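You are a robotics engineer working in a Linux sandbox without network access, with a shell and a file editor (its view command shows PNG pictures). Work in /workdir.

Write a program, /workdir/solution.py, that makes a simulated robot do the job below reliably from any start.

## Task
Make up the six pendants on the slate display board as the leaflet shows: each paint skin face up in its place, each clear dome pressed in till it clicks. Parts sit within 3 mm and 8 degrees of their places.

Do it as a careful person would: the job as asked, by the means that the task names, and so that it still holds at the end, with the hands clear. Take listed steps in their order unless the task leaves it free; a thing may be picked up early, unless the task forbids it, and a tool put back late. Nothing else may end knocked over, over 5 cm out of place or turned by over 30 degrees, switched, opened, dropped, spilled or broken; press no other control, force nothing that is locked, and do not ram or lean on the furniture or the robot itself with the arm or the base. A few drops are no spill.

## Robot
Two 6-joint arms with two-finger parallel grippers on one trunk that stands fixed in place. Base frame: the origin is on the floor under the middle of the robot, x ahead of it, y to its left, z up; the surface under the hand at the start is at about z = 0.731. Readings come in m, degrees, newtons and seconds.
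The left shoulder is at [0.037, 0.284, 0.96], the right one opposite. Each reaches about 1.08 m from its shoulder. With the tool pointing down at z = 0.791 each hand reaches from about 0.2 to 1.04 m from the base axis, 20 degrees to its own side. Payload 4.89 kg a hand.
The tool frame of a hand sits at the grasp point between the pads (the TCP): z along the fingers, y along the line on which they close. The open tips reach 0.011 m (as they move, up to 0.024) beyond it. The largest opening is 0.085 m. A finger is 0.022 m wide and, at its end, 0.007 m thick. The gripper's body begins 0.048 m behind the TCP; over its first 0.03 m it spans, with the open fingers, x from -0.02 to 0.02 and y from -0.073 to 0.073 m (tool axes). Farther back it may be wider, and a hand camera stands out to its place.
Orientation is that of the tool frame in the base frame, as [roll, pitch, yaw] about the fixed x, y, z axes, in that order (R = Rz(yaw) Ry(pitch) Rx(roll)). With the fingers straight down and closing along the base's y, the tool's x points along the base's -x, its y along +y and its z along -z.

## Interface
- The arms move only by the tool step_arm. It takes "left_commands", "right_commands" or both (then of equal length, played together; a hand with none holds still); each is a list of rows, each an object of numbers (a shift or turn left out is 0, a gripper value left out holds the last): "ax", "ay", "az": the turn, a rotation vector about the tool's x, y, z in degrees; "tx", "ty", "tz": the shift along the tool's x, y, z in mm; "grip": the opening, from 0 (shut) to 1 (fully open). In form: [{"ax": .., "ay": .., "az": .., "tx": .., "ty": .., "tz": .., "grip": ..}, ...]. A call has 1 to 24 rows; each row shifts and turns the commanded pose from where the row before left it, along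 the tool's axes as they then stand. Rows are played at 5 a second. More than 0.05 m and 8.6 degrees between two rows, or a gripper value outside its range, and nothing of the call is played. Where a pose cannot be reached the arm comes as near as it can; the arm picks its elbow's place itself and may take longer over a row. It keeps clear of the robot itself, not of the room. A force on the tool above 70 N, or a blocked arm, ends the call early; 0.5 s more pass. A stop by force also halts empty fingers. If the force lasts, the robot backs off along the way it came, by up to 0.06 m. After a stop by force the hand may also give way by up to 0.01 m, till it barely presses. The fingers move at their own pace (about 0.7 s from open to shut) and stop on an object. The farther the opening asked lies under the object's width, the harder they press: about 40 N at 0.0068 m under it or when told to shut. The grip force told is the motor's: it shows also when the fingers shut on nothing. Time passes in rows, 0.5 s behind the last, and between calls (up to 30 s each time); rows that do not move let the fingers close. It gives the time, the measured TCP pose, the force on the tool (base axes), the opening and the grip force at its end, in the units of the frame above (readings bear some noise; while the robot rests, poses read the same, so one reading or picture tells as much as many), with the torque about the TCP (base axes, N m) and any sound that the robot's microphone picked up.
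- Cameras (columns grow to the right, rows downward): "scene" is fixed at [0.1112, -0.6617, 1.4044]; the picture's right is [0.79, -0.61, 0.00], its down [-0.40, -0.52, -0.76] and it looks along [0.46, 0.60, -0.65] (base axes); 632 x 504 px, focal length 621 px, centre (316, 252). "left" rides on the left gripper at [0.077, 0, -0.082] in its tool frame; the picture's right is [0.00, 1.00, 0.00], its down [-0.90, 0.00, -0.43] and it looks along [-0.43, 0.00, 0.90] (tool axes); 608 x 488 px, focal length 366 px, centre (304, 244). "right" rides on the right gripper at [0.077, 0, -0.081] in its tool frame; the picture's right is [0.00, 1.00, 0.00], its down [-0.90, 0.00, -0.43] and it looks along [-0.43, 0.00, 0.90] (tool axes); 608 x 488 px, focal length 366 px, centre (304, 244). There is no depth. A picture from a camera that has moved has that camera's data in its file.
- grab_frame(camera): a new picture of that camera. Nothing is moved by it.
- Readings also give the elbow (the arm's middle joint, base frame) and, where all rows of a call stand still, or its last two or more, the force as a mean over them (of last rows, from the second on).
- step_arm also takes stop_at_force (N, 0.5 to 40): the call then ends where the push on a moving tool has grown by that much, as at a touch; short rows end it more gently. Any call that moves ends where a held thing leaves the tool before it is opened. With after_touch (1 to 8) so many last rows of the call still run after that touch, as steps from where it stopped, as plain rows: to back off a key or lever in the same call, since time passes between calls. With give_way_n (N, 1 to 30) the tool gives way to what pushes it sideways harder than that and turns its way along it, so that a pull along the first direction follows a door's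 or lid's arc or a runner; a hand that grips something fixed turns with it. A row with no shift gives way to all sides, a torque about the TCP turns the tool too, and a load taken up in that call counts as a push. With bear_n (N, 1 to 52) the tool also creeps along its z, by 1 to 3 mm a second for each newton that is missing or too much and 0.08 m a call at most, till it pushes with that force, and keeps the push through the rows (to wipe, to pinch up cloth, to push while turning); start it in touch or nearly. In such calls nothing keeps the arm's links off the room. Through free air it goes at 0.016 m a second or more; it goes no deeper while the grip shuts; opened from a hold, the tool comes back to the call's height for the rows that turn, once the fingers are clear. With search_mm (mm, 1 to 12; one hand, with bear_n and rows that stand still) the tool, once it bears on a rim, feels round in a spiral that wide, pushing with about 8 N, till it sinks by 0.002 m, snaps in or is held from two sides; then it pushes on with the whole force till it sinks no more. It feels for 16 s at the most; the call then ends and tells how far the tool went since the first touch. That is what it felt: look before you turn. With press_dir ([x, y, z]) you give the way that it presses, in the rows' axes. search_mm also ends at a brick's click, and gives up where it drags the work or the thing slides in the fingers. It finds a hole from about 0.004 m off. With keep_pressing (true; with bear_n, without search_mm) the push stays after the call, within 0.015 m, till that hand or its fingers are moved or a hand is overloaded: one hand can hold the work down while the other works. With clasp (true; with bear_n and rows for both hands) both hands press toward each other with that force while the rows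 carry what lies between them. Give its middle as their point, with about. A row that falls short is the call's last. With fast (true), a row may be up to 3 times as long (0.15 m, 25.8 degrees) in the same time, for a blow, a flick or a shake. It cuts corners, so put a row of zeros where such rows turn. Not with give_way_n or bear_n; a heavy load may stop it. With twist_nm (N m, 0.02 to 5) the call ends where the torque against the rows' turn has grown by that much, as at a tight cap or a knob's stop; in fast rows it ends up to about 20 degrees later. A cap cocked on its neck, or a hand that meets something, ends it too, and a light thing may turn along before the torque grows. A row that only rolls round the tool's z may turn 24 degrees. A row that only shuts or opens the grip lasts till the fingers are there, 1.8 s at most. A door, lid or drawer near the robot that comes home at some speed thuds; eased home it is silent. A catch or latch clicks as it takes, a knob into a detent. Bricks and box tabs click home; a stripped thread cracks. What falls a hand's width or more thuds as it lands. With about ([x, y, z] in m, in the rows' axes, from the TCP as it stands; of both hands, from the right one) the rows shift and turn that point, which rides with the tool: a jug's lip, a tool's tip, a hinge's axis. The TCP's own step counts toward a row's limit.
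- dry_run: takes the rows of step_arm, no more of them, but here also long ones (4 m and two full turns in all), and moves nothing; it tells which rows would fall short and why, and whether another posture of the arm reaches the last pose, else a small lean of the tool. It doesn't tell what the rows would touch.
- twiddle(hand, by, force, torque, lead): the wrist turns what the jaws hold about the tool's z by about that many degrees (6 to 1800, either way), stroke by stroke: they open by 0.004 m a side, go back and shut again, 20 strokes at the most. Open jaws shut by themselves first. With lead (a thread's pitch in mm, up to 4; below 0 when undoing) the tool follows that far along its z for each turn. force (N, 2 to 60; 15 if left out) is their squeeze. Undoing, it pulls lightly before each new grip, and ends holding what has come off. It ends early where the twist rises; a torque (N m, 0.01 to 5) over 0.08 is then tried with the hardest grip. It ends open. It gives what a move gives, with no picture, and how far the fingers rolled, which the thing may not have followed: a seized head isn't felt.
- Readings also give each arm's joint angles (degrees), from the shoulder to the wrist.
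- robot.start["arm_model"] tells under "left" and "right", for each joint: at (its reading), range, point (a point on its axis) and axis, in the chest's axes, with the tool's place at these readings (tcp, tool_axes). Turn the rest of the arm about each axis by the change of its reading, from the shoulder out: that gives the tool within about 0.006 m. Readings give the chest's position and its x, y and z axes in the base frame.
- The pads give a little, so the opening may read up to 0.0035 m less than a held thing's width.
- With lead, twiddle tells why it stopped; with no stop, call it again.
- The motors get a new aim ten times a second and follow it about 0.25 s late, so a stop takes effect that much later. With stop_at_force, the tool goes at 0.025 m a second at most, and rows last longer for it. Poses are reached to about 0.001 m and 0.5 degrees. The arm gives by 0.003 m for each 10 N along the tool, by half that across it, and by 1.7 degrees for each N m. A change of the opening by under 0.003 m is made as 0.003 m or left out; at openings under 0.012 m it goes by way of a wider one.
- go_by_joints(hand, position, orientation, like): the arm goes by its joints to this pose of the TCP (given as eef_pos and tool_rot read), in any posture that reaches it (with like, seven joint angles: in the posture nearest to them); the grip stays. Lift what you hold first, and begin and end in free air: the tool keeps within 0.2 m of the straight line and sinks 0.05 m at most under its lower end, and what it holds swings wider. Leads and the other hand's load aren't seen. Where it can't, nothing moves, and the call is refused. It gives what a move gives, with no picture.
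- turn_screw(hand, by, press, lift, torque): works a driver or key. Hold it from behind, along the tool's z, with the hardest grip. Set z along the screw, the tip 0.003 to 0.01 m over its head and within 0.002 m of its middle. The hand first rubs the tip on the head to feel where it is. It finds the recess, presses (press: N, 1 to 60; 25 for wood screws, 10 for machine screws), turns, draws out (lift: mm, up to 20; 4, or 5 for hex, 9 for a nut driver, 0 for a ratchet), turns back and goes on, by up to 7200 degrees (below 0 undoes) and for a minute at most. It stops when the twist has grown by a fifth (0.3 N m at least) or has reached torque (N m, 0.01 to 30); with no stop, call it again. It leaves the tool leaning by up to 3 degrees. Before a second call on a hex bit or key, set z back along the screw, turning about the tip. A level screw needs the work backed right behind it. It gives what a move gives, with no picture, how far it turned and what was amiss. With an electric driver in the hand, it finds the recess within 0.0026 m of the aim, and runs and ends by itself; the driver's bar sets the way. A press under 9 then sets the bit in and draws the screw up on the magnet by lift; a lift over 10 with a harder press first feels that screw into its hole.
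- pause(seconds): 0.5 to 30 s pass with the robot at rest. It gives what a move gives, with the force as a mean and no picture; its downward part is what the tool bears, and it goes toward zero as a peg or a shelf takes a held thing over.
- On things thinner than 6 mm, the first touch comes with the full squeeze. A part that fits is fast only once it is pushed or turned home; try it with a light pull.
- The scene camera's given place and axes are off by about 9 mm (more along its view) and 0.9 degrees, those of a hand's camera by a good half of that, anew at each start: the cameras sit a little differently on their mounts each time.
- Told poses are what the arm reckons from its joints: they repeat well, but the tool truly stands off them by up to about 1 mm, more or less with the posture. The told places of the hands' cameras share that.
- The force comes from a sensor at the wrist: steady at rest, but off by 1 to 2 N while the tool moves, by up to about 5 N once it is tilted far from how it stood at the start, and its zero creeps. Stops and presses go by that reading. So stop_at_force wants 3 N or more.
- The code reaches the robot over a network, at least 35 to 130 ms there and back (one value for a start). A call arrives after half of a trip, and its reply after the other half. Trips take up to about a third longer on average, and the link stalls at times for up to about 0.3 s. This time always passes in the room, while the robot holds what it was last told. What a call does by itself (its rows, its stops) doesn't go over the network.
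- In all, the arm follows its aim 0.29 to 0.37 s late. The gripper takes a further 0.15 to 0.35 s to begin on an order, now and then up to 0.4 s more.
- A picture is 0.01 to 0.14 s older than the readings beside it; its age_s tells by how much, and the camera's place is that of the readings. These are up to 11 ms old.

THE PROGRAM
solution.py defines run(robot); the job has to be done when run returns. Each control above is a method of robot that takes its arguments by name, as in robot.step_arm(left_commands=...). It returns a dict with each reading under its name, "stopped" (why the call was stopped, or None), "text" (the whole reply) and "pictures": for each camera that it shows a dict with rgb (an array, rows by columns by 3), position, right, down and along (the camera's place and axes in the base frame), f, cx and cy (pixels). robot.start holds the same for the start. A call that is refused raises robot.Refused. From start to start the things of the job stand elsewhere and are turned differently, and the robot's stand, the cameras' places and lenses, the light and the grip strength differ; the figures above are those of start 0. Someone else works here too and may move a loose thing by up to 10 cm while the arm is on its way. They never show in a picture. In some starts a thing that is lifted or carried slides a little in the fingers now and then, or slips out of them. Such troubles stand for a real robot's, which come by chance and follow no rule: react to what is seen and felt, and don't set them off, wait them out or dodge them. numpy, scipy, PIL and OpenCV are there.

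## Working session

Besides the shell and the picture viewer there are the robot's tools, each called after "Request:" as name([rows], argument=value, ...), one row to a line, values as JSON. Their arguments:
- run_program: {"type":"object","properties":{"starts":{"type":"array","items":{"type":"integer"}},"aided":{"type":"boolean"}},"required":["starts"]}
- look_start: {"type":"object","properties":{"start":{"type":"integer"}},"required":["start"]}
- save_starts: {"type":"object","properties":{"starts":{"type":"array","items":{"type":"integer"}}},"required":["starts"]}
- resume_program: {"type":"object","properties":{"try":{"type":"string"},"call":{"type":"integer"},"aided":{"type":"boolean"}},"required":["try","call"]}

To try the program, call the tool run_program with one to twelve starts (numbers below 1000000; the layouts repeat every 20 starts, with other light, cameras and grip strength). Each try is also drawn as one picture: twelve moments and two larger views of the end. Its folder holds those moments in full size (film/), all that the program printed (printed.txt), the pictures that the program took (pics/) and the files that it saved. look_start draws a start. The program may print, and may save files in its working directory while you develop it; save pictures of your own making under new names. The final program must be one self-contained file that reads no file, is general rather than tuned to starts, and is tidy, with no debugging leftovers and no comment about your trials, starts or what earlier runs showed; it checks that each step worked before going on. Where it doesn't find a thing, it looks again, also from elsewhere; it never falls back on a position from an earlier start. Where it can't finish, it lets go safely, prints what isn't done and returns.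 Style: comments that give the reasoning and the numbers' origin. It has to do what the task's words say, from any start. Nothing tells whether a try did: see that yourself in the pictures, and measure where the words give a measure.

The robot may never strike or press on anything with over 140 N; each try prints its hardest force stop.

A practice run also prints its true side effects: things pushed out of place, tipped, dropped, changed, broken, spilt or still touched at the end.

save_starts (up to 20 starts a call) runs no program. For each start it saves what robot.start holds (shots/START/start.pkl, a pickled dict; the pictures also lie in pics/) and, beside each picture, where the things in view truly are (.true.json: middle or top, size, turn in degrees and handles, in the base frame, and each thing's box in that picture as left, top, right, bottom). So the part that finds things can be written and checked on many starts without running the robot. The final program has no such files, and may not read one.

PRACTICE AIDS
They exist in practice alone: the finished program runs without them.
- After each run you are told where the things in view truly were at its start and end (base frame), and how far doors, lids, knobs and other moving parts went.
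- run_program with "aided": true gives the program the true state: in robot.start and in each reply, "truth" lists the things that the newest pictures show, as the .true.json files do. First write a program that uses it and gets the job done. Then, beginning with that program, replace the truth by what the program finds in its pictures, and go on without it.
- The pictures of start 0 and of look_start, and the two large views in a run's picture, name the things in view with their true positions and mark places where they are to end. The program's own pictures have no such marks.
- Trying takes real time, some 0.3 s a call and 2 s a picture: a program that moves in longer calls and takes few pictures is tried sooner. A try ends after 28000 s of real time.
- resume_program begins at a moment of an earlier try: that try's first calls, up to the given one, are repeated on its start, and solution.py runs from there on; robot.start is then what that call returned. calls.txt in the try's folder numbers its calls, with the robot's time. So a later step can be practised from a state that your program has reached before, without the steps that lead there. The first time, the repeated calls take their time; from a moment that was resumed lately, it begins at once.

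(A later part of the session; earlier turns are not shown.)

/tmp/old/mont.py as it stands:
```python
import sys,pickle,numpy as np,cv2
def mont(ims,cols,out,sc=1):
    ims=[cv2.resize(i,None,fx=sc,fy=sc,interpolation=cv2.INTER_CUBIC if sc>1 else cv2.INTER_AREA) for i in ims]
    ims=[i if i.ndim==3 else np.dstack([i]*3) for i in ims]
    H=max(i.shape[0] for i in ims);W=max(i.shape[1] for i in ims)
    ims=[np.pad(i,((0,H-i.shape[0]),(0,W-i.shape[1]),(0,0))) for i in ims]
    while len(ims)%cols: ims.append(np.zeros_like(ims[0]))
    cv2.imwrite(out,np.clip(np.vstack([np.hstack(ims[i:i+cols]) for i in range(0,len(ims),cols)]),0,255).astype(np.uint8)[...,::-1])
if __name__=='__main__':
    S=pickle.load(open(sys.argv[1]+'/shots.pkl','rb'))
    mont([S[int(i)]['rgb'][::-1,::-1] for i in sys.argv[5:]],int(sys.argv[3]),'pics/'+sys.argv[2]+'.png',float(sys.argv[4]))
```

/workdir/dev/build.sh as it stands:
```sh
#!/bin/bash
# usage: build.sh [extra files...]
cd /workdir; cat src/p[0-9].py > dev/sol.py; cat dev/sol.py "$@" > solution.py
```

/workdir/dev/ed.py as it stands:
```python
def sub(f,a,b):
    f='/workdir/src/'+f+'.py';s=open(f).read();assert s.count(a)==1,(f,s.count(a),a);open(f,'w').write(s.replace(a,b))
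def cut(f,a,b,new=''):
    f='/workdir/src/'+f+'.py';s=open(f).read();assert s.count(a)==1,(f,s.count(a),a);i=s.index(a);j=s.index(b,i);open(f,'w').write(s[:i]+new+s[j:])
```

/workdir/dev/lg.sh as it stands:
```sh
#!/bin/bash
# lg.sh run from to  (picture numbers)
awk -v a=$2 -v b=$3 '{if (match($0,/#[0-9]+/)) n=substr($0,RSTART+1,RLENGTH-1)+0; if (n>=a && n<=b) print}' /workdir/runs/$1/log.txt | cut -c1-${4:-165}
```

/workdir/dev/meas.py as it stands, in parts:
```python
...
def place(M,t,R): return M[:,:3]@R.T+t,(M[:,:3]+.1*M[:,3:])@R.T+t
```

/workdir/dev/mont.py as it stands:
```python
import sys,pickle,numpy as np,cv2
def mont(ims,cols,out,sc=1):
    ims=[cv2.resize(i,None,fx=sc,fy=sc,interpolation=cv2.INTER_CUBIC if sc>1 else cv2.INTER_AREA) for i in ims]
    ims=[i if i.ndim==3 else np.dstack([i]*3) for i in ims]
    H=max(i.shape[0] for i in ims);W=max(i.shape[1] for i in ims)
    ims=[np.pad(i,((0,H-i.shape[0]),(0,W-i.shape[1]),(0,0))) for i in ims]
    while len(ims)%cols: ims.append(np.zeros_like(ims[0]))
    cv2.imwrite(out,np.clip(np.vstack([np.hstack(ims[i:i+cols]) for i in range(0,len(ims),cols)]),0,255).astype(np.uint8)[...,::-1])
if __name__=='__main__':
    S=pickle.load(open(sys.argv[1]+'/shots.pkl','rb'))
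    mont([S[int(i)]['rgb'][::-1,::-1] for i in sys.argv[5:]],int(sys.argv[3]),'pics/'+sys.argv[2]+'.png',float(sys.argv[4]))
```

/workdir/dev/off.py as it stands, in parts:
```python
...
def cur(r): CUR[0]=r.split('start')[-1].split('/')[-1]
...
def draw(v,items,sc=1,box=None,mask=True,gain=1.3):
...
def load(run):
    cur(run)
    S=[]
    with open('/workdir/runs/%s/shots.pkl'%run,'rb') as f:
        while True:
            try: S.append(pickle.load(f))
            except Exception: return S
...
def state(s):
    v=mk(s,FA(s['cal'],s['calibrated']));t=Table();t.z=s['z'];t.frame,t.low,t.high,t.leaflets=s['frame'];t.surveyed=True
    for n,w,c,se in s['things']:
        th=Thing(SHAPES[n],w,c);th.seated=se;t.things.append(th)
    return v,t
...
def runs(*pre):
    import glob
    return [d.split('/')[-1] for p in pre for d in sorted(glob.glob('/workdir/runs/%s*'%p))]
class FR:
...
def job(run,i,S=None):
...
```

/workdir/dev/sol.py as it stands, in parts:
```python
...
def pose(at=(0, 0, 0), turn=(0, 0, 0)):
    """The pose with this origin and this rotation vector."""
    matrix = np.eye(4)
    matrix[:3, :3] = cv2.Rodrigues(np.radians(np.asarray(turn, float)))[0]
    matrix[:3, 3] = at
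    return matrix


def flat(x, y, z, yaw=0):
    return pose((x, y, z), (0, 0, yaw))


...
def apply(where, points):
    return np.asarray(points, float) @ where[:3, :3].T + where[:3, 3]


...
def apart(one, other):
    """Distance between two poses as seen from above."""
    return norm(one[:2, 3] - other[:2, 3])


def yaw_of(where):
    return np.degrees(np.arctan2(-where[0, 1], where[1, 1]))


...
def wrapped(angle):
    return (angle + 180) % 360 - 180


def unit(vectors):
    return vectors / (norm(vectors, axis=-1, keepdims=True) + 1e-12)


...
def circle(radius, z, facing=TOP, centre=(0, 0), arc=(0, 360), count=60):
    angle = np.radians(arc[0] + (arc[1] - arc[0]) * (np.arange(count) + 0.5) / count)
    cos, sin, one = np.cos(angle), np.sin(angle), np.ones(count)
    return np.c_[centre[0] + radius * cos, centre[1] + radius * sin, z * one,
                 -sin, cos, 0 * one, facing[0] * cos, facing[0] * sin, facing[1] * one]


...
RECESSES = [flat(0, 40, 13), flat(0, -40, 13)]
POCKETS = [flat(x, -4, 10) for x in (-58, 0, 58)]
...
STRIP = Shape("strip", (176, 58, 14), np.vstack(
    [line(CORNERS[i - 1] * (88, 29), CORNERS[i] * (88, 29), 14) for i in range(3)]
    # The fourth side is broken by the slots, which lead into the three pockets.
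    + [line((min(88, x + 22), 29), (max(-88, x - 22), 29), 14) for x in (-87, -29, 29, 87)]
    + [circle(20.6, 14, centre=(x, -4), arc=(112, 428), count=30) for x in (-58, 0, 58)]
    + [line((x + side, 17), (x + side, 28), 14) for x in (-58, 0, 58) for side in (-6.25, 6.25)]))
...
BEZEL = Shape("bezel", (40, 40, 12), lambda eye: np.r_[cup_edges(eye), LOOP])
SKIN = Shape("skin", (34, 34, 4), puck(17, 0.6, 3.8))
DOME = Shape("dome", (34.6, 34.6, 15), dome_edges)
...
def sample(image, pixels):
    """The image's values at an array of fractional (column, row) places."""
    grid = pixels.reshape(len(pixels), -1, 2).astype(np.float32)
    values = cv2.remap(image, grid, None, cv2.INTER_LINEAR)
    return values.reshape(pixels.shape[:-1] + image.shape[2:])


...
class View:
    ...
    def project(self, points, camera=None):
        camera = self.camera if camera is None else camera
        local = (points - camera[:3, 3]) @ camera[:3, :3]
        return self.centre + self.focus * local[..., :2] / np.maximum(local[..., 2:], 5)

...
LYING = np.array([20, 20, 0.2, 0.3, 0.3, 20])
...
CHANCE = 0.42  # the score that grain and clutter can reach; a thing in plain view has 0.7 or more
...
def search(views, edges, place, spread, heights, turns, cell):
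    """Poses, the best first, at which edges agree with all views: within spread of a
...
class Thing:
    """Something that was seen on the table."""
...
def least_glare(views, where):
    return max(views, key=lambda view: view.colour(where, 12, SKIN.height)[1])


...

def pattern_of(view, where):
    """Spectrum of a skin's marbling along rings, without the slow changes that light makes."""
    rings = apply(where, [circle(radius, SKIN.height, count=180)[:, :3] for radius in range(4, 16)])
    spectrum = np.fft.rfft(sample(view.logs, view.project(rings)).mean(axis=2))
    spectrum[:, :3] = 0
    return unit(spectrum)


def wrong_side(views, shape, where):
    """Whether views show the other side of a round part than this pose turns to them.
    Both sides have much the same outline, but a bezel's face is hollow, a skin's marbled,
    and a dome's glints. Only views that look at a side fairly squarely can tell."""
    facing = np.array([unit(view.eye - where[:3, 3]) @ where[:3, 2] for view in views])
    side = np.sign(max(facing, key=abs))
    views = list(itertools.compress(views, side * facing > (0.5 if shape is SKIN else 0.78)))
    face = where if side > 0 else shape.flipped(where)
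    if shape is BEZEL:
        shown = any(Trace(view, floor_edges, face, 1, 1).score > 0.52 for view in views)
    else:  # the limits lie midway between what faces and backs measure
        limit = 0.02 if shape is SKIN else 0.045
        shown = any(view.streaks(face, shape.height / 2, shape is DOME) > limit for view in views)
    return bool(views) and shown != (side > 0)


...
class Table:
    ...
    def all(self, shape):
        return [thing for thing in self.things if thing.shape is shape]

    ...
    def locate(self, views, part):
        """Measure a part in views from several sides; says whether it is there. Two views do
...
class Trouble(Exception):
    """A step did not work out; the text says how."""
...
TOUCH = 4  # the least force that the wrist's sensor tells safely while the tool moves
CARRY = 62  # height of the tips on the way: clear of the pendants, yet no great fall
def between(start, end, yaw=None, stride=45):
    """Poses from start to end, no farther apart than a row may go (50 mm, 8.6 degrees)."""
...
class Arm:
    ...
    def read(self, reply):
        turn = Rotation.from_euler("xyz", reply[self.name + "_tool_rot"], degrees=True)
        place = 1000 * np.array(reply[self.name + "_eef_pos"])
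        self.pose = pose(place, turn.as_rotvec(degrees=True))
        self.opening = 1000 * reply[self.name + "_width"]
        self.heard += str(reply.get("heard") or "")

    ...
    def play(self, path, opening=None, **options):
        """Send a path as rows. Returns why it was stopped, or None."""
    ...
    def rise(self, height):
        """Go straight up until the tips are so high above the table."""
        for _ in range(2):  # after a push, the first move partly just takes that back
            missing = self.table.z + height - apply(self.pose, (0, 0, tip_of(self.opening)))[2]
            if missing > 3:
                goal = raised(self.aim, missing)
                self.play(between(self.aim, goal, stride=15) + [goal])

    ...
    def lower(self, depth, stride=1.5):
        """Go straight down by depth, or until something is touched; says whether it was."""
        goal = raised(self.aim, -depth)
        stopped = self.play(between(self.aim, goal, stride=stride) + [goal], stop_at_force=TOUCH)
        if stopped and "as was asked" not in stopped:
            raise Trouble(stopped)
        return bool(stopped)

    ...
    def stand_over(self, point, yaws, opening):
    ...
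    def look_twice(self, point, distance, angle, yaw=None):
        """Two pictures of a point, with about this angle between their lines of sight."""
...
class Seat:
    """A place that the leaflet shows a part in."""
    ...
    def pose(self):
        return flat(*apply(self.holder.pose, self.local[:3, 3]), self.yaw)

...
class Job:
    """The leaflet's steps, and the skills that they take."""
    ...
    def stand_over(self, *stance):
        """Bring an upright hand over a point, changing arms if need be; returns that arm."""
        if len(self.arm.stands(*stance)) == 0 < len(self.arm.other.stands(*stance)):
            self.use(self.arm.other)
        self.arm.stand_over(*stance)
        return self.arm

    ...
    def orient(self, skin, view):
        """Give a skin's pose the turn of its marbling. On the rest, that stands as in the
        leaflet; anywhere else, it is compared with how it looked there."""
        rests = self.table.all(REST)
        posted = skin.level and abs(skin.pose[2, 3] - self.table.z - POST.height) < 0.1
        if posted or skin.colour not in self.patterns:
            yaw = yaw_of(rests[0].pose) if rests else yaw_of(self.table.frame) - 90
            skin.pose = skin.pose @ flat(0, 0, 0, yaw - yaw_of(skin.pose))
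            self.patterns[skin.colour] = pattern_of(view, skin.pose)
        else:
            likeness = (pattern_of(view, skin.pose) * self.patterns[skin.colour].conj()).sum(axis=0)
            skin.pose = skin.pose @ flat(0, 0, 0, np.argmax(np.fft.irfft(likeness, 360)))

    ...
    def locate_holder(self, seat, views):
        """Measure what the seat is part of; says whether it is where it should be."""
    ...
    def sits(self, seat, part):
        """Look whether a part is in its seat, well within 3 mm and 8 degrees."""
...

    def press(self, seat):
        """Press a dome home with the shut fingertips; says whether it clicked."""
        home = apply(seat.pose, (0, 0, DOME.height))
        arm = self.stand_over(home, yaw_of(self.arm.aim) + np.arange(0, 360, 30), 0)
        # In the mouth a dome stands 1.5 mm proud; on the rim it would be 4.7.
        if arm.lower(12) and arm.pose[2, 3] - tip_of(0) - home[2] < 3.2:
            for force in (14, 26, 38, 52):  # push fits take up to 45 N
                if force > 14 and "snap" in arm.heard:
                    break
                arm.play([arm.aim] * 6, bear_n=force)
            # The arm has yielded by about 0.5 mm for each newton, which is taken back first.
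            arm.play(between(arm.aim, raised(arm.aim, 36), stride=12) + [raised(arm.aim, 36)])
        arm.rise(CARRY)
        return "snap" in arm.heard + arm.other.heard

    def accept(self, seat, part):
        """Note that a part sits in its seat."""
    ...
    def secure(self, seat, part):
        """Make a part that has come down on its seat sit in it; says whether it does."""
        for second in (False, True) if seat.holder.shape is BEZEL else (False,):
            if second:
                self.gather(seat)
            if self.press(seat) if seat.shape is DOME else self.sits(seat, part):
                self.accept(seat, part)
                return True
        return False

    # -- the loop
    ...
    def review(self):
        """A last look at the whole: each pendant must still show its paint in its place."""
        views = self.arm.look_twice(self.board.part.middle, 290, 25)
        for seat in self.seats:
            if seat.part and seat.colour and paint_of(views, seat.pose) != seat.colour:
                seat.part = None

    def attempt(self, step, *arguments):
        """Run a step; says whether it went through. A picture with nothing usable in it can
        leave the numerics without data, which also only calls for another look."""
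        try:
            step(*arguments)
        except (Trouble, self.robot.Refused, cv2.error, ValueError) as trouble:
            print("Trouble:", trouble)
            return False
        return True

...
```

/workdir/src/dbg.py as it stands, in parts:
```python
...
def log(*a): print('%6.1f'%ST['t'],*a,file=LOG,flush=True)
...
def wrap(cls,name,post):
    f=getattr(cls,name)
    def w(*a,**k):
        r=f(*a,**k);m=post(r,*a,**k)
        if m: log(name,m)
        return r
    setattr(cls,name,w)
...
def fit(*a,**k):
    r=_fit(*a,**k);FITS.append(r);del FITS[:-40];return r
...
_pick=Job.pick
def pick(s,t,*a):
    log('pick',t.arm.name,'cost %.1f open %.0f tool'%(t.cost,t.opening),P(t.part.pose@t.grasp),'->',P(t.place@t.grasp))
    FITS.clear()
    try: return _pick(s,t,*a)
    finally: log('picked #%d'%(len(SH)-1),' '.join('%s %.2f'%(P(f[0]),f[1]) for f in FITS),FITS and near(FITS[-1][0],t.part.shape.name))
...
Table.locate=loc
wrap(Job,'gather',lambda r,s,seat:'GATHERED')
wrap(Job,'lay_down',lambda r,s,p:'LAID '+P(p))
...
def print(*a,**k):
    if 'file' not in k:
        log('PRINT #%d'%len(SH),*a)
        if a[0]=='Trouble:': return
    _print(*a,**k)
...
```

View /workdir/pics/a.png

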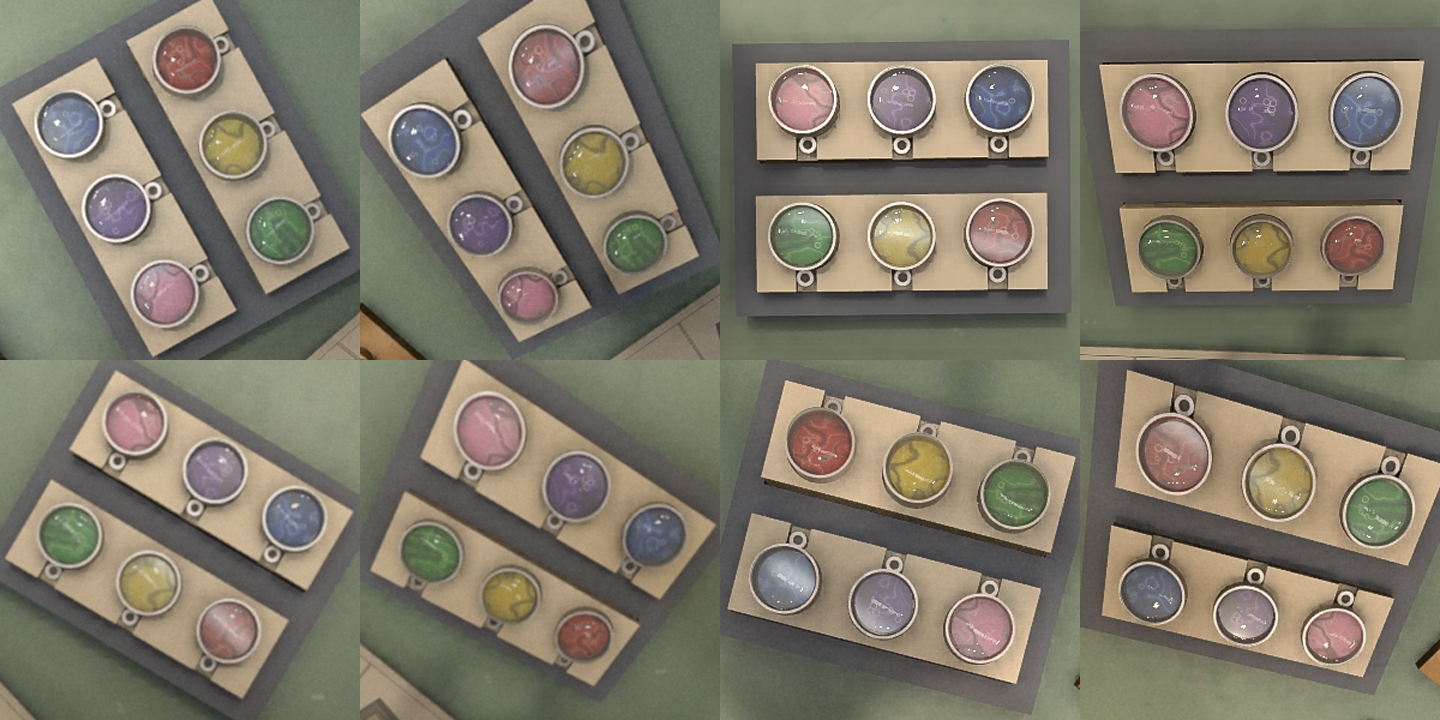

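```bash
cd /workdir/dev; cat > e105.py <<'E'
from ed import *
cut('p5','''        """A last look at the whole''','''
    def attempt''','''        """A last look at the whole: each pendant must still be within 3 mm of its place."""
        views = self.arm.look_twice(self.board.part.middle, 290, 25)
        for seat in self.seats:
            if seat.part and seat.shape is BEZEL:
                where, score = fit(views, BEZEL.outline, seat.pose, LYING)
                if score < CHANCE or apart(where, seat.pose) > 3:
                    seat.part = None
''')
E
python e105.py; ./build.sh src/dbg.py; cat > t81.py <<'E'
from off import *
for r,S in pickle.load(open('ends.pkl','rb')):
    V=[state(s)[0] for s in S];t=state(S[-1])[1]
    F=[(fit(V,BEZEL.outline,st.pose@p,LYING),st.pose@p) for st in t.all(STRIP) for p in POCKETS]
    print(r,np.array([f[1] for f,_ in F]),np.array([apart(f[0],w) for f,w in F]))
E
python t81.py; ./lg.sh 031_start262 96 104 190; grep -h SHORT ../runs/031_start270/log.txt; ./lg.sh 031_start263 141 144 170; ./lg.sh 031_start277 27 34 170
```

```text
031_start260 [0.87 0.85 0.83 0.87 0.89 0.84] [0.98 0.33 0.49 1.74 1.18 1.24]
031_start261 [0.95 0.97 0.94 0.88 0.83 0.89] [1.22 1.7  1.25 1.42 2.21 2.23]
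031_start262 [0.73 0.82 0.79 0.76 0.75 0.76] [1.66 1.53 1.9  1.38 1.73 1.37]
031_start263 [0.89 0.91 0.9  0.91 0.88 0.88] [1.72 2.17 2.33 2.08 2.09 1.69]
031_start264 [0.84 0.84 0.86 0.81 0.91 0.92] [1.15 0.83 1.67 0.79 1.15 1.08]
031_start267 [0.95 0.94 0.95 0.9  0.9  0.89] [2.07 2.77 2.87 1.94 1.69 2.19]
031_start270 [0.85 0.91 0.88 0.83 0.85 0.89] [0.86 1.91 2.29 1.26 1.72 0.76]
031_start273 [0.9  0.93 0.89 0.88 0.9  0.87] [1.48 0.94 1.07 1.6  1.07 1.01]
031_start275 [0.92 0.95 0.92 0.92 0.92 0.91] [0.53 0.73 1.46 1.38 1.38 1.55]
031_start277 [0.75 0.86 0.87 0.78 0.81 0.81] [0.74 1.86 1.17 1.65 1.02 2.08]
031_start278 [0.89 0.89 0.86 0.85 0.83 0.82] [0.71 0.91 1.37 0.56 1.14 0.89]
031_start279 [0.91 0.93 0.9  0.85 0.87 0.87] [1.46 1.7  1.85 1.18 1.26 1.83]
 668.7 find === yellow skin try 1 #96 (807.0 -186.1 759.1 y-0.0 t0.1)
 684.5 examine #97 (806.3 -183.5 759.0 y-89.2 t0.0) level True TRUE d(-0.7 0.5) foot760 y-89 t0
 684.5 pick left cost 23.1 open 48 tool (805.8 -183.1 784.2 y-44.2 t164.0) -> (799.9 179.3 791.7 y-31.9 t164.0)
 696.8 lower touch False tips 24.3
 700.3 picked #99 (806.8 -184.0 759.1 y-89.2 t0.2) 0.73 (807.1 -184.1 759.1 y-89.2 t0.3) 0.85 TRUE d(0.1 -0.1) foot760 y-89 t0
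 705.0 hold #100 w33.6 at [ 6.17 -0.43 25.13] d [-0.08 -0.23  0.4 ] rot [ 1.06 -0.03 -0.3 ] sc 0.75 0.75
 705.0 locate_holder #100 (800.2 179.0 763.0 y-76.7 t0.2) 0.76 TRUE d(-1.2 0.2) foot764 y-76 t0
 714.3 lower touch False tips 38.3 foot 34.6
 723.3 locate_holder #101 (799.4 178.6 762.8 y-76.9 t0.3) 0.83 TRUE d(-0.9 -0.2) foot764 y-75 t0
 723.3 sits True #102 [-0.31 -0.09  0.5   0.    0.   11.87] 0.00 TRUE d(-0.7 -0.1) foot767 y-64 t0
 723.3 find === green skin try 1 #103 (750.3 -58.3 757.3 y-0.0 t0.3)
 731.3 examine #104 (742.3 -60.6 759.0 y-89.2 t0.0) level True TRUE d(0.3 0.4) foot760 y-89 t0
 731.3 pick left cost 0.2 open 48 tool (742.3 -60.6 782.4 y45.8 t180.0) -> (812.6 122.9 789.9 y58.1 t180.0)
 740.2 lower touch False tips 20.7
 375.3 SHORT left (288.2 318.8 848.4 y66.1 t150.0) got (310.6 320.2 841.2 y46.8 t164.1) [ -5.4  -19.93  11.44   7.54  13.97  17.81] [0.1, 1.5, -1.3] room 0 reach 0 w/examine/measure/look_twice/look_from
 998.5 find === dome of the blue pendant try 1 #141 (394.5 -283.9 730.5 y0.0 t0.0)
1004.2 examine #142 (393.6 -284.6 725.4 y-0.0 t0.0) level True 
1004.2 pick left cost 0.1 open 49 tool (393.6 -284.6 751.6 y-0.0 t180.0) -> (555.6 147.9 781.9 y7.8 t180.0)
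1015.2 picked #143 (394.7 -283.9 725.4 y-0.0 t0.2) 0.24 
1015.2 PRINT #144 Trouble: the part is not under the fingers
1027.3 lower touch False tips 44.1
1028.7 press False
1028.7 find === dome of the blue pendant try 2 #144 (434.8 -227.9 726.6 y-0.0 t0.2)
1035.9 LOC2 dome 144 145 435 -228 -0 None 22 True
 200.1 hold #27 w58.0 at [-0.7   0.07 25.69] d [-0.41 -0.36  0.1 ] rot [ 0.03 -0.04  0.  ] sc 0.85 0.85
 200.1 locate_holder #27 (534.5 222.7 728.1 y-86.4 t0.3) 0.73 TRUE d(0.5 -3.3) foot728 y-87 t0
 207.5 lower touch True tips 21.9 foot 15.4
 213.9 lower touch True tips 21.8 foot 15.3
 218.5 lower touch True tips 21.6 foot 15.1
 226.5 lower touch True tips 23.8 foot 17.3
 230.8 lower touch True tips 21.8 foot 15.3
 237.4 lower touch True tips 21.3 foot 14.8
 245.4 lower touch True tips 22.4 foot 15.9
 250.0 lower touch True tips 21.6 foot 15.1
 257.0 locate_holder #28 (533.7 226.2 728.0 y-86.4 t0.2) 0.91 TRUE d(-0.3 0.2) foot728 y-87 t0
 257.0 sits False #29 [ 3.48  0.04  2.32 -0.07 -1.45  0.11] 0.00 TRUE d(-0.1 0.3) foot741 y-87 t2
 257.0 PRINT #30 Trouble: the part does not sit in its seat
 257.0 find === upper strip try 2 #30 (573.9 225.3 743.5 y-86.3 t1.4)
 270.7 examine #31 (574.0 225.1 743.6 y-86.3 t1.5) level True TRUE d(0.0 0.1) foot741 y-87 t2
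 278.8 locate_holder #32 (534.1 226.2 728.3 y-86.4 t0.2) 0.91 TRUE d(0.1 0.2) foot728 y-87 t0
 278.8 sits False #33 [ 3.51 -0.03  2.73 -0.03 -1.45  0.08] 0.00 TRUE d(0.2 0.2) foot741 y-87 t2
 278.8 pick right cost 0.6 open 72 tool (574.1 225.8 769.6 y-86.3 t178.6) -> (574.0 228.7 766.9 y-86.4 t180.0)
 288.2 lower touch False tips 25.8
```

```bash
cd /workdir/dev; cat > t82.py <<'E'
import re,glob,numpy as np
R=[]
for f in sorted(glob.glob('../runs/0[23][5891]*/log.txt')):
    name=None;by=None
    for l in open(f):
        if '===' in l: name=l.split('===')[1].split('try')[0]
        m=re.search(r'locate_holder #\d+ \(\S+ \S+ \S+ y(\S+)',l)
        if m and 'strip' in name: by=float(m[1])
        m=re.search(r'pick \w+ .* t(\S+)\)$',l)
        if m: lean=180-float(m[1])
        m=re.search(r'sits True #(\d+) \[(.*)\] .* foot\d+ y(\S+) t',l)
        if m and 'skin' in name:
            e=float(m[2].split()[5]);t=(float(m[3])-by+180)%360-180;R.append((e,t,lean))
            if abs(e-t)>4 or abs(t)>6: print(f[8:20],m[1],name,e,round(t,1),lean)
R=np.array(R);print(len(R),(R[:,0]-R[:,1]).std(),np.median(abs(R[:,0]-R[:,1])))
for lo,hi in((0,4),(4,12),(12,50)): k=(R[:,2]>=lo)&(R[:,2]<hi);print(lo,k.sum(),np.sqrt(np.mean(R[k,1]**2)))
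E
python t82.py
```

```text
025_start206 109  red skin  6.91 2.9 8.0
025_start209 100  yellow skin  10.43 10.4 0.0
028_start224 129  red skin  -10.81 -11.8 0.0
028_start227 195  purple skin  0.39 -7.6 0.0
028_start233 169  green skin  -5.96 0.2 0.0
029_start231 104  yellow skin  9.67 10.7 0.0
031_start261 105  green skin  -8.57 -2.6 0.0
031_start262 102  yellow skin  11.87 12.9 16.0
194 1.3516634374916239 0.6949999999999943
0 169 2.998303267717777
4 11 2.3372477987426294
12 14 3.8233306347812963
```

```bash
cd /workdir/dev; cat > e106.py <<'E'
from ed import *
cut('p5','''            likeness = (pattern_of(view, skin.pose)''','''
    def pick(''','''            shifts = itertools.product(np.linspace(-2, 2, 9), repeat=2)  # its middle may be off
            spectra = [pattern_of(view, skin.pose @ flat(x, y, 0)) for x, y in shifts]
            likeness = np.fft.irfft((spectra * self.patterns[skin.colour].conj()).sum(axis=1), 360)
            skin.pose = skin.pose @ flat(0, 0, 0, np.argmax(likeness.max(axis=0)))
''')
cut('p5','''        views = self.arm.look_twice(self.board.part.middle, 290, 25)''','''
    def attempt''','''        views = self.arm.look_twice(self.board.part.middle, 290, 25)
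        self.locate_holder(self.seats[0], views)
        for seat in self.seats:
            if seat.part and seat.shape is BEZEL:
                place = self.board.part.pose @ seat.parent.local @ seat.local
                where, score = fit(views, BEZEL.outline, place, LYING)
                if score < CHANCE or apart(where, place) > 3:
                    seat.part = None
''')
sub('p5','''    def press(self, seat):''','''    def straighten(self, seat, skin):
        """If a skin has spun in falling into its bezel, turn it back under the shut fingertips."""
        for _ in range(3):
            turn = wrapped(seat.yaw - yaw_of(skin.pose))
            if abs(turn) < 5:
                return
            face = apply(seat.pose, (0, 0, SKIN.height))
            arm = self.stand_over(face, yaw_of(self.arm.aim) + np.arange(0, 360, 30), 0)
            if arm.lower(12):
                goal = arm.aim @ flat(0, 0, 0, -turn)  # the tool's z points down
                arm.play([arm.aim] * 3 + between(arm.aim, goal) + [goal] * 2, bear_n=TOUCH)
            arm.rise(CARRY)
            if not self.sits(seat, skin):
                raise Trouble("the skin no longer sits in its seat")

    def press(self, seat):''')
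sub('p5','''else self.sits(seat, part):
                self.accept(seat, part)
''','''else self.sits(seat, part):
                if seat.shape is SKIN:
                    self.straighten(seat, part)
                self.accept(seat, part)
''')
sub('dbg',"wrap(Job,'gather'","wrap(Job,'straighten',lambda r,s,seat,p:'yaw error %.1f'%wrapped(yaw_of(p.pose)-seat.yaw))\nwrap(Job,'gather'")
E
python e106.py; cat > ../src/x_spin.py <<'E'

_choices=Seat.choices
SPIN=dict(red=12,yellow=-12,green=25,blue=-60,purple=8,pink=150)
Seat.choices=lambda s:[c@flat(0,0,0,SPIN.get(s.colour,0)) for c in _choices(s)]
_next=Job.next_seat
def nxt(s):
    r=_next(s)
    return None if r and r.shape is DOME else r
Job.next_seat=nxt
E
./build.sh src/dbg.py src/x_spin.py
cat > t83.py <<'E'
from off import *
import re
R=[]
for r in runs('025_start206','025_start209','028_start227','028_start233','031_start26'):
    S=load(r);j=Job(FR(0));name=None
    for l in open('../runs/%s/log.txt'%r):
        if '===' in l: name=l.split('===')[1].split('try')[0].split()
        m=re.search(r'examine #(\d+) \((\S+) (\S+) (\S+) y(\S+) t(\S+)\) level (\w+)',l)
        if m and name[-1]=='skin' and name[0] not in j.patterns:
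            i=int(m[1]);V=[state(s)[0] for s in S[i-1:i+1]];w=flat(*[float(m[k]) for k in (2,3,4,5)]);j.patterns[name[0]]=pattern_of(least_glare(V,w),w)
        m=re.search(r'sits True #(\d+) \[(.*)\] .* foot\d+ y(\S+) t',l)
        if m and name[-1]=='skin':
            i=int(m[1]);V=[state(s)[0] for s in S[i-1:i+1]];j.table=t=state(S[i])[1];q=[x for x in t.all(SKIN) if x.colour==name[0]][0];t.locate(V,q);j.orient(q,least_glare(V,q.pose))
            R.append(wrapped(yaw_of(q.pose)-float(m[3])))
    del S
print(np.round(R,1),np.std(R))
E
python t83.py; cat > t81.py <<'E'
from off import *
for r,S in pickle.load(open('ends.pkl','rb')):
    V=[state(s)[0] for s in S];j=job(r,1,S);j.locate_holder(j.seats[0],V);b=j.board.part.pose
    F=[(fit(V,BEZEL.outline,b@st@p,LYING),b@st@p) for st in RECESSES for p in POCKETS]
    print(r,np.array([apart(f[0],w) for f,w in F]))
E
python t81.py
```

```text
[  1.   -0.    0.    0.    0.   -1.2   0.1   0.    0.   -0.   -0.   -0.   -0.   -0.    0.   -0.    8.   -0.   -0.   -0.   -0.1   0.    0.    0.    0.1   0.    0.    1.
  -0.   -0.   -0.   -0.   -1.    0.   -0.    0.   -0.   -0.    0.   -0.9  -1.   -0.   -0.   -1.   -0.   -0.   -1.    0.    0.   -0.    1.    0.   -0.    0.    0.   -0.
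  -1.   -1.  116.   -0. ] 14.886224134649035
031_start260 [1.71 1.37 1.45 1.18 0.46 0.87]
031_start261 [0.84 1.62 1.67 1.38 1.49 0.7 ]
031_start262 [1.42 1.55 0.9  1.32 1.18 1.52]
031_start263 [1.56 1.64 1.28 1.11 1.6  1.65]
031_start264 [0.93 1.4  1.27 1.24 0.88 1.67]
031_start267 [0.81 0.81 1.64 1.47 1.21 1.15]
031_start270 [0.8  1.56 0.46 0.38 1.2  1.4 ]
031_start273 [1.45 1.21 1.6  1.61 1.31 1.16]
031_start275 [1.32 1.   1.08 0.69 0.71 1.54]
031_start277 [1.52 0.98 1.7  0.21 1.49 1.09]
031_start278 [0.77 1.23 1.25 1.23 1.37 1.25]
031_start279 [1.32 1.26 1.61 1.47 1.64 1.83]
```

Request:
run_program(starts=[262], aided=true)

```text
start 262: the program ran to its end; ended at 1148 s after 615 calls; force stops 0; side effects: none; picture: runs/032_start262/film.png
truly, at the start (base frame, m): slate display board middle [0.765, 0.171, 0.75], turned 103.0 degrees; display strip middle [0.604, 0.177, 0.748], turned 84.0 degrees; display strip middle [0.803, 0.557, 0.748], turned -90.0 degrees; pendant bezel middle [0.522, 0.33, 0.746], turned -10.0 degrees; red paint skin disc middle [0.804, -0.06, 0.762], turned -89.0 degrees; pendant bezel middle [0.646, 0.568, 0.746], turned -45.0 degrees; yellow paint skin disc middle [0.807, -0.184, 0.762], turned -89.0 degrees; pendant bezel middle [0.852, 0.376, 0.746], turned 123.0 degrees; green paint skin disc middle [0.742, -0.061, 0.762], turned -89.0 degrees; pendant bezel middle [0.709, 0.482, 0.746], turned -155.0 degrees; blue paint skin disc middle [0.745, -0.185, 0.762], turned -89.0 degrees; pendant bezel middle [0.757, 0.343, 0.746], turned -170.0 degrees; purple paint skin disc middle [0.744, -0.123, 0.762], turned -89.0 degrees; pendant bezel middle [0.57, 0.485, 0.746], turned -44.0 degrees; pink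 paint skin disc middle [0.806, -0.122, 0.762], turned -89.0 degrees; clear dome middle [0.639, -0.134, 0.754], turned -35.0 degrees
truly, at the end (base frame, m): slate display board middle [0.765, 0.171, 0.75], turned 103.0 degrees; display strip middle [0.805, 0.18, 0.761], turned -77.0 degrees; display strip middle [0.726, 0.161, 0.761], turned -77.0 degrees; pendant bezel middle [0.819, 0.124, 0.769], turned -76.0 degrees; red paint skin disc middle [0.787, 0.234, 0.769], turned -77.0 degrees; pendant bezel middle [0.74, 0.105, 0.769], turned -77.0 degrees; yellow paint skin disc middle [0.801, 0.179, 0.769], turned -77.0 degrees; pendant bezel middle [0.805, 0.18, 0.769], turned -76.0 degrees; green paint skin disc middle [0.813, 0.122, 0.769], turned -51.0 degrees; pendant bezel middle [0.714, 0.218, 0.769], turned -76.0 degrees; blue paint skin disc middle [0.709, 0.217, 0.769], turned -138.0 degrees; pendant bezel middle [0.792, 0.236, 0.769], turned -77.0 degrees; purple paint skin disc middle [0.722, 0.16, 0.769], turned -70.0 degrees; pendant bezel middle [0.727, 0.161, 0.769], turned -77.0 degrees; pink paint skin disc middle [0.735, 0.104, 0.769], turned 74.0 degrees; clear dome middle [0.639, -0.134, 0.754], turned -35.0 degrees
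Not done: dome of the red pendant, dome of the yellow pendant, dome of the green pendant, dome of the blue pendant, dome of the purple pendant, dome of the pink pendant
```

```bash
cd /workdir/dev; awk '/=== red skin/{p=1} p' ../runs/032_start262/log.txt | grep -v "hold\|pick\|examine" | cut -c1-130 | head -50
```

```text
 555.7 find === red skin try 1 #79 (803.6 -63.0 756.6 y-0.0 t0.1)
 570.6 lower touch False tips 21.0
 585.1 lower touch True tips 35.4 foot 35.1
 592.6 sits True #85 [ 0.69 -0.12  0.5   0.    0.   15.92] 0.00 TRUE d(-0.6 0.5) foot767 y-61 t0
 602.0 lower touch False tips 30.3
 607.9 sits True #87 [ 0.63 -0.23  0.5   0.    0.   15.92] 0.00 TRUE d(-0.8 0.4) foot767 y-61 t0
 620.5 lower touch True tips 30.5
 628.6 sits True #89 [ 0.68 -0.23  0.5   0.    0.   -0.08] 0.00 TRUE d(-0.5 0.5) foot767 y-77 t0
 628.6 straighten yaw error -0.1
 628.6 find === yellow skin try 1 #90 (807.1 -186.5 759.2 y0.0 t0.1)
 650.3 lower touch False tips 24.3
 669.4 lower touch False tips 38.1 foot 34.3
 677.9 sits True #96 [  0.45   0.23   0.5    0.     0.   -11.1 ] 0.00 TRUE d(0.0 -0.4) foot767 y-88 t0
 690.7 lower touch False tips 30.3
 696.5 sits True #98 [ -0.16   0.04   0.5    0.     0.   -11.08] 0.00 TRUE d(-0.2 0.3) foot767 y-88 t0
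 705.9 lower touch True tips 30.5
 714.3 sits True #100 [ 0.53  0.33  0.5   0.    0.   -1.08] 0.00 TRUE d(-0.6 -0.3) foot767 y-78 t0
 714.3 straighten yaw error -1.1
 728.2 find === green skin try 1 #103 (741.3 -59.9 758.4 y0.0 t0.2)
 746.1 lower touch False tips 21.1
 760.2 lower touch True tips 35.4 foot 35.1
 768.0 sits True #109 [ 0.56 -0.21  0.5   0.    0.   25.92] 0.00 TRUE d(-0.1 0.2) foot767 y-51 t0
 777.4 lower touch False tips 30.3
 783.3 sits True #111 [ 0.63 -0.23  0.5   0.    0.   25.92] 0.00 TRUE d(0.0 0.3) foot767 y-51 t0
 795.9 lower touch False tips 30.3
 801.8 sits True #113 [ 0.5  -0.36  0.5   0.    0.   25.91] 0.00 TRUE d(-0.1 0.2) foot767 y-51 t0
 811.2 lower touch False tips 30.3
 817.1 sits True #115 [ 0.41 -0.68  0.5   0.    0.   25.92] 0.00 TRUE d(-0.5 0.4) foot767 y-51 t0
 817.1 straighten yaw error 25.9
 817.1 find === blue skin try 1 #116 (744.3 -184.4 760.4 y0.0 t0.1)
 842.0 lower touch False tips 22.6
 857.8 lower touch False tips 36.6 foot 34.5
 865.5 sits True #122 [  0.59  -0.2    0.5    0.     0.   -61.08] 0.00 TRUE d(-1.0 0.5) foot767 y-138 t0
 874.7 lower touch False tips 30.3
 880.6 sits True #124 [  0.6   -0.21   0.5    0.     0.   -61.08] 0.00 TRUE d(-0.9 0.2) foot767 y-138 t0
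 890.0 lower touch False tips 30.3
 895.8 sits True #126 [  0.58  -0.3    0.5    0.     0.   -61.08] 0.00 TRUE d(-1.0 0.3) foot767 y-138 t0
 909.0 lower touch False tips 30.3
 914.8 sits True #128 [  0.63  -0.16   0.5    0.     0.   -61.08] 0.00 TRUE d(-0.9 0.4) foot767 y-138 t0
 914.8 straighten yaw error -61.1
 924.9 find === purple skin try 1 #131 (742.5 -122.9 759.2 y-0.0 t0.0)
 942.9 lower touch False tips 21.7
 957.6 lower touch True tips 35.3 foot 34.4
 964.8 sits True #137 [ 0.44 -0.34  0.5   0.    0.    6.93] 0.00 TRUE d(-0.4 -0.5) foot767 y-70 t0
 974.1 lower touch False tips 30.2
 980.0 sits True #139 [ 0.45 -0.36  0.5   0.    0.    6.93] 0.00 TRUE d(-0.6 -0.4) foot767 y-70 t0
 989.1 lower touch False tips 30.2
 995.0 sits True #141 [ 0.39 -0.37  0.5   0.    0.    6.93] 0.00 TRUE d(-0.6 -0.4) foot767 y-70 t0
1003.9 lower touch False tips 30.3
1009.8 sits True #143 [ 0.39 -0.33  0.5   0.    0.    5.95] 0.00 TRUE d(-0.5 -0.5) foot767 y-70 t0
```

```bash
cd /workdir/dev; cat > mkyaw.py <<'E'
from off import *
import re
out=[]
for r in runs('025','028','029','031','032'):
    S=load(r);name=None;ref={}
    for l in open('../runs/%s/log.txt'%r):
        if '===' in l: name=l.split('===')[1].split('try')[0].split()
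        m=re.search(r'examine #(\d+) \((\S+) (\S+) (\S+) y(\S+) t(\S+)\) level True TRUE .* y(\S+) t0',l)
        if m and name[-1]=='skin' and name[0] not in ref:
            i=int(m[1]);ref[name[0]]=(S[i-1:i+1],flat(*[float(m[k]) for k in (2,3,4,7)]))
        m=re.search(r'sits True #(\d+) \[(.*)\] .* foot\d+ y(\S+) t',l)
        if m and name[-1]=='skin' and ref.get(name[0]):
            i=int(m[1]);V=[state(s)[0] for s in S[i-1:i+1]];t=state(S[i])[1];q=[x for x in t.all(SKIN) if x.colour==name[0]][0]
            if t.locate(V,q): out.append((r,i,name[0],ref[name[0]],S[i-1:i+1],q.pose,float(m[3])))
            ref[name[0]]=None
    del S
    with open('yaws.pkl','ab') as f: pickle.dump(out,f);out=[]
E
rm -f yaws.pkl; python mkyaw.py; cat > t84.py <<'E'
from off import *
def data():
    with open('yaws.pkl','rb') as f:
        while True:
            try: yield from pickle.load(f)
            except EOFError: return
K=cv2.getStructuringElement(cv2.MORPH_ELLIPSE,(7,7))
RING=np.array([circle(radius, SKIN.height, count=180)[:, :3] for radius in range(4, 16)])
def pat(v,w,kind):
    if not hasattr(v,'g'):
        g=v.logs.mean(2);v.g=[g,g-cv2.GaussianBlur(g,(0,0),3)]
    s=np.fft.rfft(sample(v.g[kind%2],v.project(apply(w,RING[:10] if kind>1 else RING))));s[:,:3]=0;return unit(s)
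R=[];ims=[]
for r,i,c,(A,wa),B,wb,y in data():
    cur(r);A=[state(s)[0] for s in A];B=[state(s)[0] for s in B];row=[];mg=[]
    for kind in range(4):
        ref=pat(least_glare(A,wa),wa,kind);v=least_glare(B,wb)
        L=np.fft.irfft(([pat(v,wb@flat(x,y_,0),kind) for x,y_ in itertools.product(np.linspace(-2,2,9),repeat=2)]*ref.conj()).sum(1),360).max(0)
        k=np.argmax(L);row.append(wrapped(yaw_of(wb)+k-y));mg.append(np.roll(L,-k)[20:-20].max()/L[k])
    R.append(row+mg)
    if max(np.abs(row))>3:
        print(r,i,c,np.array(row+mg))
        for v,w in ((least_glare(A,wa),wa),(least_glare(B,wb),wb)): ims.append(draw(v,[(SKIN.edges,w)],2,box=110,mask=False))
R=np.array(R);print(len(R),(abs(R[:,:4])>3).sum(0),np.percentile(R[:,4:],[50,95,100],axis=0));mont(ims[:12],6,'/workdir/pics/a.png',1)
E
python t84.py
```

```text
028_start224 144 yellow [112.01 -33.99 -64.99 -33.99   0.86   0.33   0.99   0.36]
031_start267 113 purple [116.     0.   114.     0.     0.97   0.23   0.95   0.28]
031_start273 99 green [3.01 3.01 3.01 3.01 0.38 0.31 0.43 0.32]
031_start273 120 blue [2.91 3.91 2.91 3.91 0.35 0.28 0.33 0.32]
199 [3 3 3 3] [[0.32 0.27 0.35 0.3 ]
 [0.44 0.33 0.49 0.37]
 [0.97 0.4  0.99 0.48]]
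```

```bash
cd /workdir/dev; cat > e107.py <<'E'
from ed import *
cut('p3','''def pattern_of(view, where):''','''

def wrong_side''','''def patterns_of(view, places):
    """Spectra of a skin's marbling along rings round each of some places, without the slow
    changes that light makes."""
    grey = view.logs.mean(axis=2)
    rings = [circle(radius, SKIN.height, count=180)[:, :3] for radius in range(4, 16)]
    pixels = view.project(np.array([apply(where, rings) for where in places]))
    return unit(np.fft.rfft(sample(grey - cv2.GaussianBlur(grey, (0, 0), 3), pixels)))
''')
sub('p5','pattern_of(view, skin.pose)\n','patterns_of(view, [skin.pose])\n')
sub('p5','[pattern_of(view, skin.pose @ flat(x, y, 0)) for x, y in shifts]','patterns_of(view, [skin.pose @ flat(x, y, 0) for x, y in shifts])')
sub('p5','''            if arm.lower(12):
                goal''','''            if arm.lower(15):
                goal''')
E
python e107.py; ./build.sh; python lint.py; ./build.sh src/dbg.py src/x_spin.py; cat > t85.py <<'E'
exec(open('t84.py').read().split('K=')[0])
R=[];j=Job(FR(0))
for r,i,c,(A,wa),B,wb,y in data():
    cur(r);j.table=state(B[0])[1];A=[state(s)[0] for s in A];B=[state(s)[0] for s in B]
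    j.patterns[c]=patterns_of(least_glare(A,wa),[wa]);q=Thing(SKIN,wb,c);j.orient(q,least_glare(B,wb));R.append(wrapped(yaw_of(q.pose)-y))
print(np.sort(np.abs(R))[-8:])
E
python t85.py
```

```text
undefined set() unused set()
[ 1.03  1.05  1.17  1.46  1.5   3.26  3.54 33.99]
```

Request:
run_program(starts=[267,275], aided=true)

```text
start 267: the program ran to its end; ended at 954 s after 530 calls; force stops 0; side effects: none; picture: runs/033_start267/film.png
truly, at the start (base frame, m): slate display board middle [0.593, 0.204, 0.737], turned -81.0 degrees; display strip middle [0.399, 0.221, 0.735], turned 91.0 degrees; display strip middle [0.455, 0.594, 0.735], turned -83.0 degrees; pendant bezel middle [0.653, 0.399, 0.734], turned -35.0 degrees; red paint skin disc middle [0.687, 0.031, 0.749], turned -92.0 degrees; pendant bezel middle [0.704, 0.541, 0.734], turned 174.0 degrees; yellow paint skin disc middle [0.683, -0.093, 0.749], turned -92.0 degrees; pendant bezel middle [0.552, 0.406, 0.734], turned -139.0 degrees; green paint skin disc middle [0.625, 0.033, 0.749], turned -92.0 degrees; pendant bezel middle [0.331, 0.377, 0.734], turned 36.0 degrees; blue paint skin disc middle [0.621, -0.091, 0.749], turned -92.0 degrees; pendant bezel middle [0.397, 0.461, 0.734], turned 135.0 degrees; purple paint skin disc middle [0.623, -0.029, 0.749], turned -92.0 degrees; pendant bezel middle [0.474, 0.391, 0.734], turned -91.0 degrees; pink paint skin disc middle [0.685, -0.031, 0.749], turned -92.0 degrees; clear dome middle [0.47, -0.183, 0.735], turned -119.0 degrees
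truly, at the end (base frame, m): slate display board middle [0.593, 0.204, 0.737], turned -81.0 degrees; display strip middle [0.633, 0.211, 0.748], turned -81.0 degrees; display strip middle [0.554, 0.198, 0.748], turned -81.0 degrees; pendant bezel middle [0.625, 0.268, 0.757], turned -81.0 degrees; red paint skin disc middle [0.619, 0.266, 0.756], turned -80.0 degrees; pendant bezel middle [0.565, 0.14, 0.757], turned -82.0 degrees; yellow paint skin disc middle [0.629, 0.21, 0.756], turned -81.0 degrees; pendant bezel middle [0.634, 0.211, 0.757], turned -81.0 degrees; green paint skin disc middle [0.639, 0.153, 0.756], turned -81.0 degrees; pendant bezel middle [0.547, 0.255, 0.757], turned -82.0 degrees; blue paint skin disc middle [0.542, 0.255, 0.756], turned -81.0 degrees; pendant bezel middle [0.556, 0.198, 0.757], turned -80.0 degrees; purple paint skin disc middle [0.551, 0.198, 0.756], turned -81.0 degrees; pendant bezel middle [0.644, 0.154, 0.757], turned -81.0 degrees; pink paint skin disc middle [0.56, 0.14, 0.756], turned -59.0 degrees; clear dome middle [0.47, -0.183, 0.735], turned -119.0 degrees
Not done: dome of the red pendant, dome of the yellow pendant, dome of the green pendant, dome of the blue pendant, dome of the purple pendant, dome of the pink pendant

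start 275: the program ran to its end; ended at 1155 s after 609 calls; force stops 0; side effects: none; picture: runs/033_start275/film.png
truly, at the start (base frame, m): slate display board middle [0.788, 0.165, 0.736], turned -95.0 degrees; display strip middle [0.629, 0.139, 0.734], turned -81.0 degrees; display strip middle [0.911, 0.408, 0.734], turned -104.0 degrees; pendant bezel middle [0.602, 0.281, 0.733], turned -110.0 degrees; red paint skin disc middle [0.857, -0.048, 0.748], turned -65.0 degrees; pendant bezel middle [0.716, 0.473, 0.733], turned 93.0 degrees; yellow paint skin disc middle [0.911, -0.16, 0.748], turned -65.0 degrees; pendant bezel middle [0.698, 0.556, 0.733], turned 51.0 degrees; green paint skin disc middle [0.801, -0.074, 0.748], turned -65.0 degrees; pendant bezel middle [0.792, 0.539, 0.733], turned -174.0 degrees; blue paint skin disc middle [0.855, -0.186, 0.748], turned -65.0 degrees; pendant bezel middle [0.689, 0.37, 0.733], turned -148.0 degrees; purple paint skin disc middle [0.828, -0.13, 0.748], turned -65.0 degrees; pendant bezel middle [0.792, 0.349, 0.733], turned 20.0 degrees; pink paint skin disc middle [0.884, -0.104, 0.748], turned -65.0 degrees; clear dome middle [0.546, -0.254, 0.734], turned -105.0 degrees
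truly, at the end (base frame, m): slate display board middle [0.788, 0.165, 0.736], turned -95.0 degrees; display strip middle [0.828, 0.162, 0.747], turned -95.0 degrees; display strip middle [0.748, 0.169, 0.747], turned -95.0 degrees; pendant bezel middle [0.824, 0.104, 0.756], turned -94.0 degrees; red paint skin disc middle [0.829, 0.221, 0.755], turned -95.0 degrees; pendant bezel middle [0.755, 0.227, 0.756], turned -94.0 degrees; yellow paint skin disc middle [0.823, 0.162, 0.755], turned -95.0 degrees; pendant bezel middle [0.745, 0.111, 0.756], turned -97.0 degrees; green paint skin disc middle [0.819, 0.105, 0.755], turned -95.0 degrees; pendant bezel middle [0.75, 0.169, 0.756], turned -94.0 degrees; blue paint skin disc middle [0.75, 0.226, 0.755], turned -95.0 degrees; pendant bezel middle [0.829, 0.162, 0.756], turned -95.0 degrees; purple paint skin disc middle [0.745, 0.17, 0.755], turned -91.0 degrees; pendant bezel middle [0.834, 0.22, 0.756], turned -95.0 degrees; pink paint skin disc middle [0.741, 0.112, 0.755], turned -95.0 degrees; clear dome middle [0.546, -0.254, 0.734], turned -105.0 degrees
Not done: dome of the red pendant, dome of the yellow pendant, dome of the green pendant, dome of the blue pendant, dome of the purple pendant, dome of the pink pendant
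```

```bash
cd /workdir/dev; awk '/=== pink skin/{p=1} p' ../runs/033_start267/log.txt | grep -v "hold\|pick\|examine" | cut -c1-170 | head -20; grep -h "PRINT" ../runs/033*/log.txt | cut -c1-100
```

```text
 827.0 find === pink skin try 1 #124 (684.4 -31.8 748.2 y-0.0 t0.1)
 843.0 lower touch False tips 21.4
 864.9 lower touch True tips 35.9 foot 35.7
 872.2 sits True #130 [ -0.14   0.37   0.5    0.     0.   151.98] 0.00 TRUE d(-0.0 -1.1) foot754 y72 t0
 881.0 lower touch True tips 31.0
 900.8 sits True #132 [  0.15  -0.16   0.5    0.     0.   107.94] 0.00 TRUE d(-0.7 -0.4) foot754 y27 t0
 913.4 lower touch True tips 30.9
 923.7 sits True #134 [-0.16  0.32  0.5   0.    0.   50.98] 0.00 TRUE d(-0.9 -0.6) foot754 y-30 t0
 936.4 lower touch True tips 31.0
 945.2 sits True #136 [-0.14  0.41  0.5   0.    0.   22.37] 0.00 TRUE d(0.3 -0.6) foot754 y-59 t0
 945.2 straighten yaw error 22.4
 953.5 PRINT #139 Not done: dome of the red pendant, dome of the yellow pendant, dome of the green pendant, dome of the blue pendant, dome of the purple pendant, dome of 
 953.5 END real 907 cpu 133 pics 139
 953.5 PRINT #139 Not done: dome of the red pendant, dome of the yellow pendant, dome of the green p
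 281.4 PRINT #40 Trouble: the part is not under the fingers
 297.3 PRINT #43 Trouble: the part is no longer where it was seen
 363.2 PRINT #54 Trouble: the part has slipped out
1154.5 PRINT #156 Not done: dome of the red pendant, dome of the yellow pendant, dome of the green p
```

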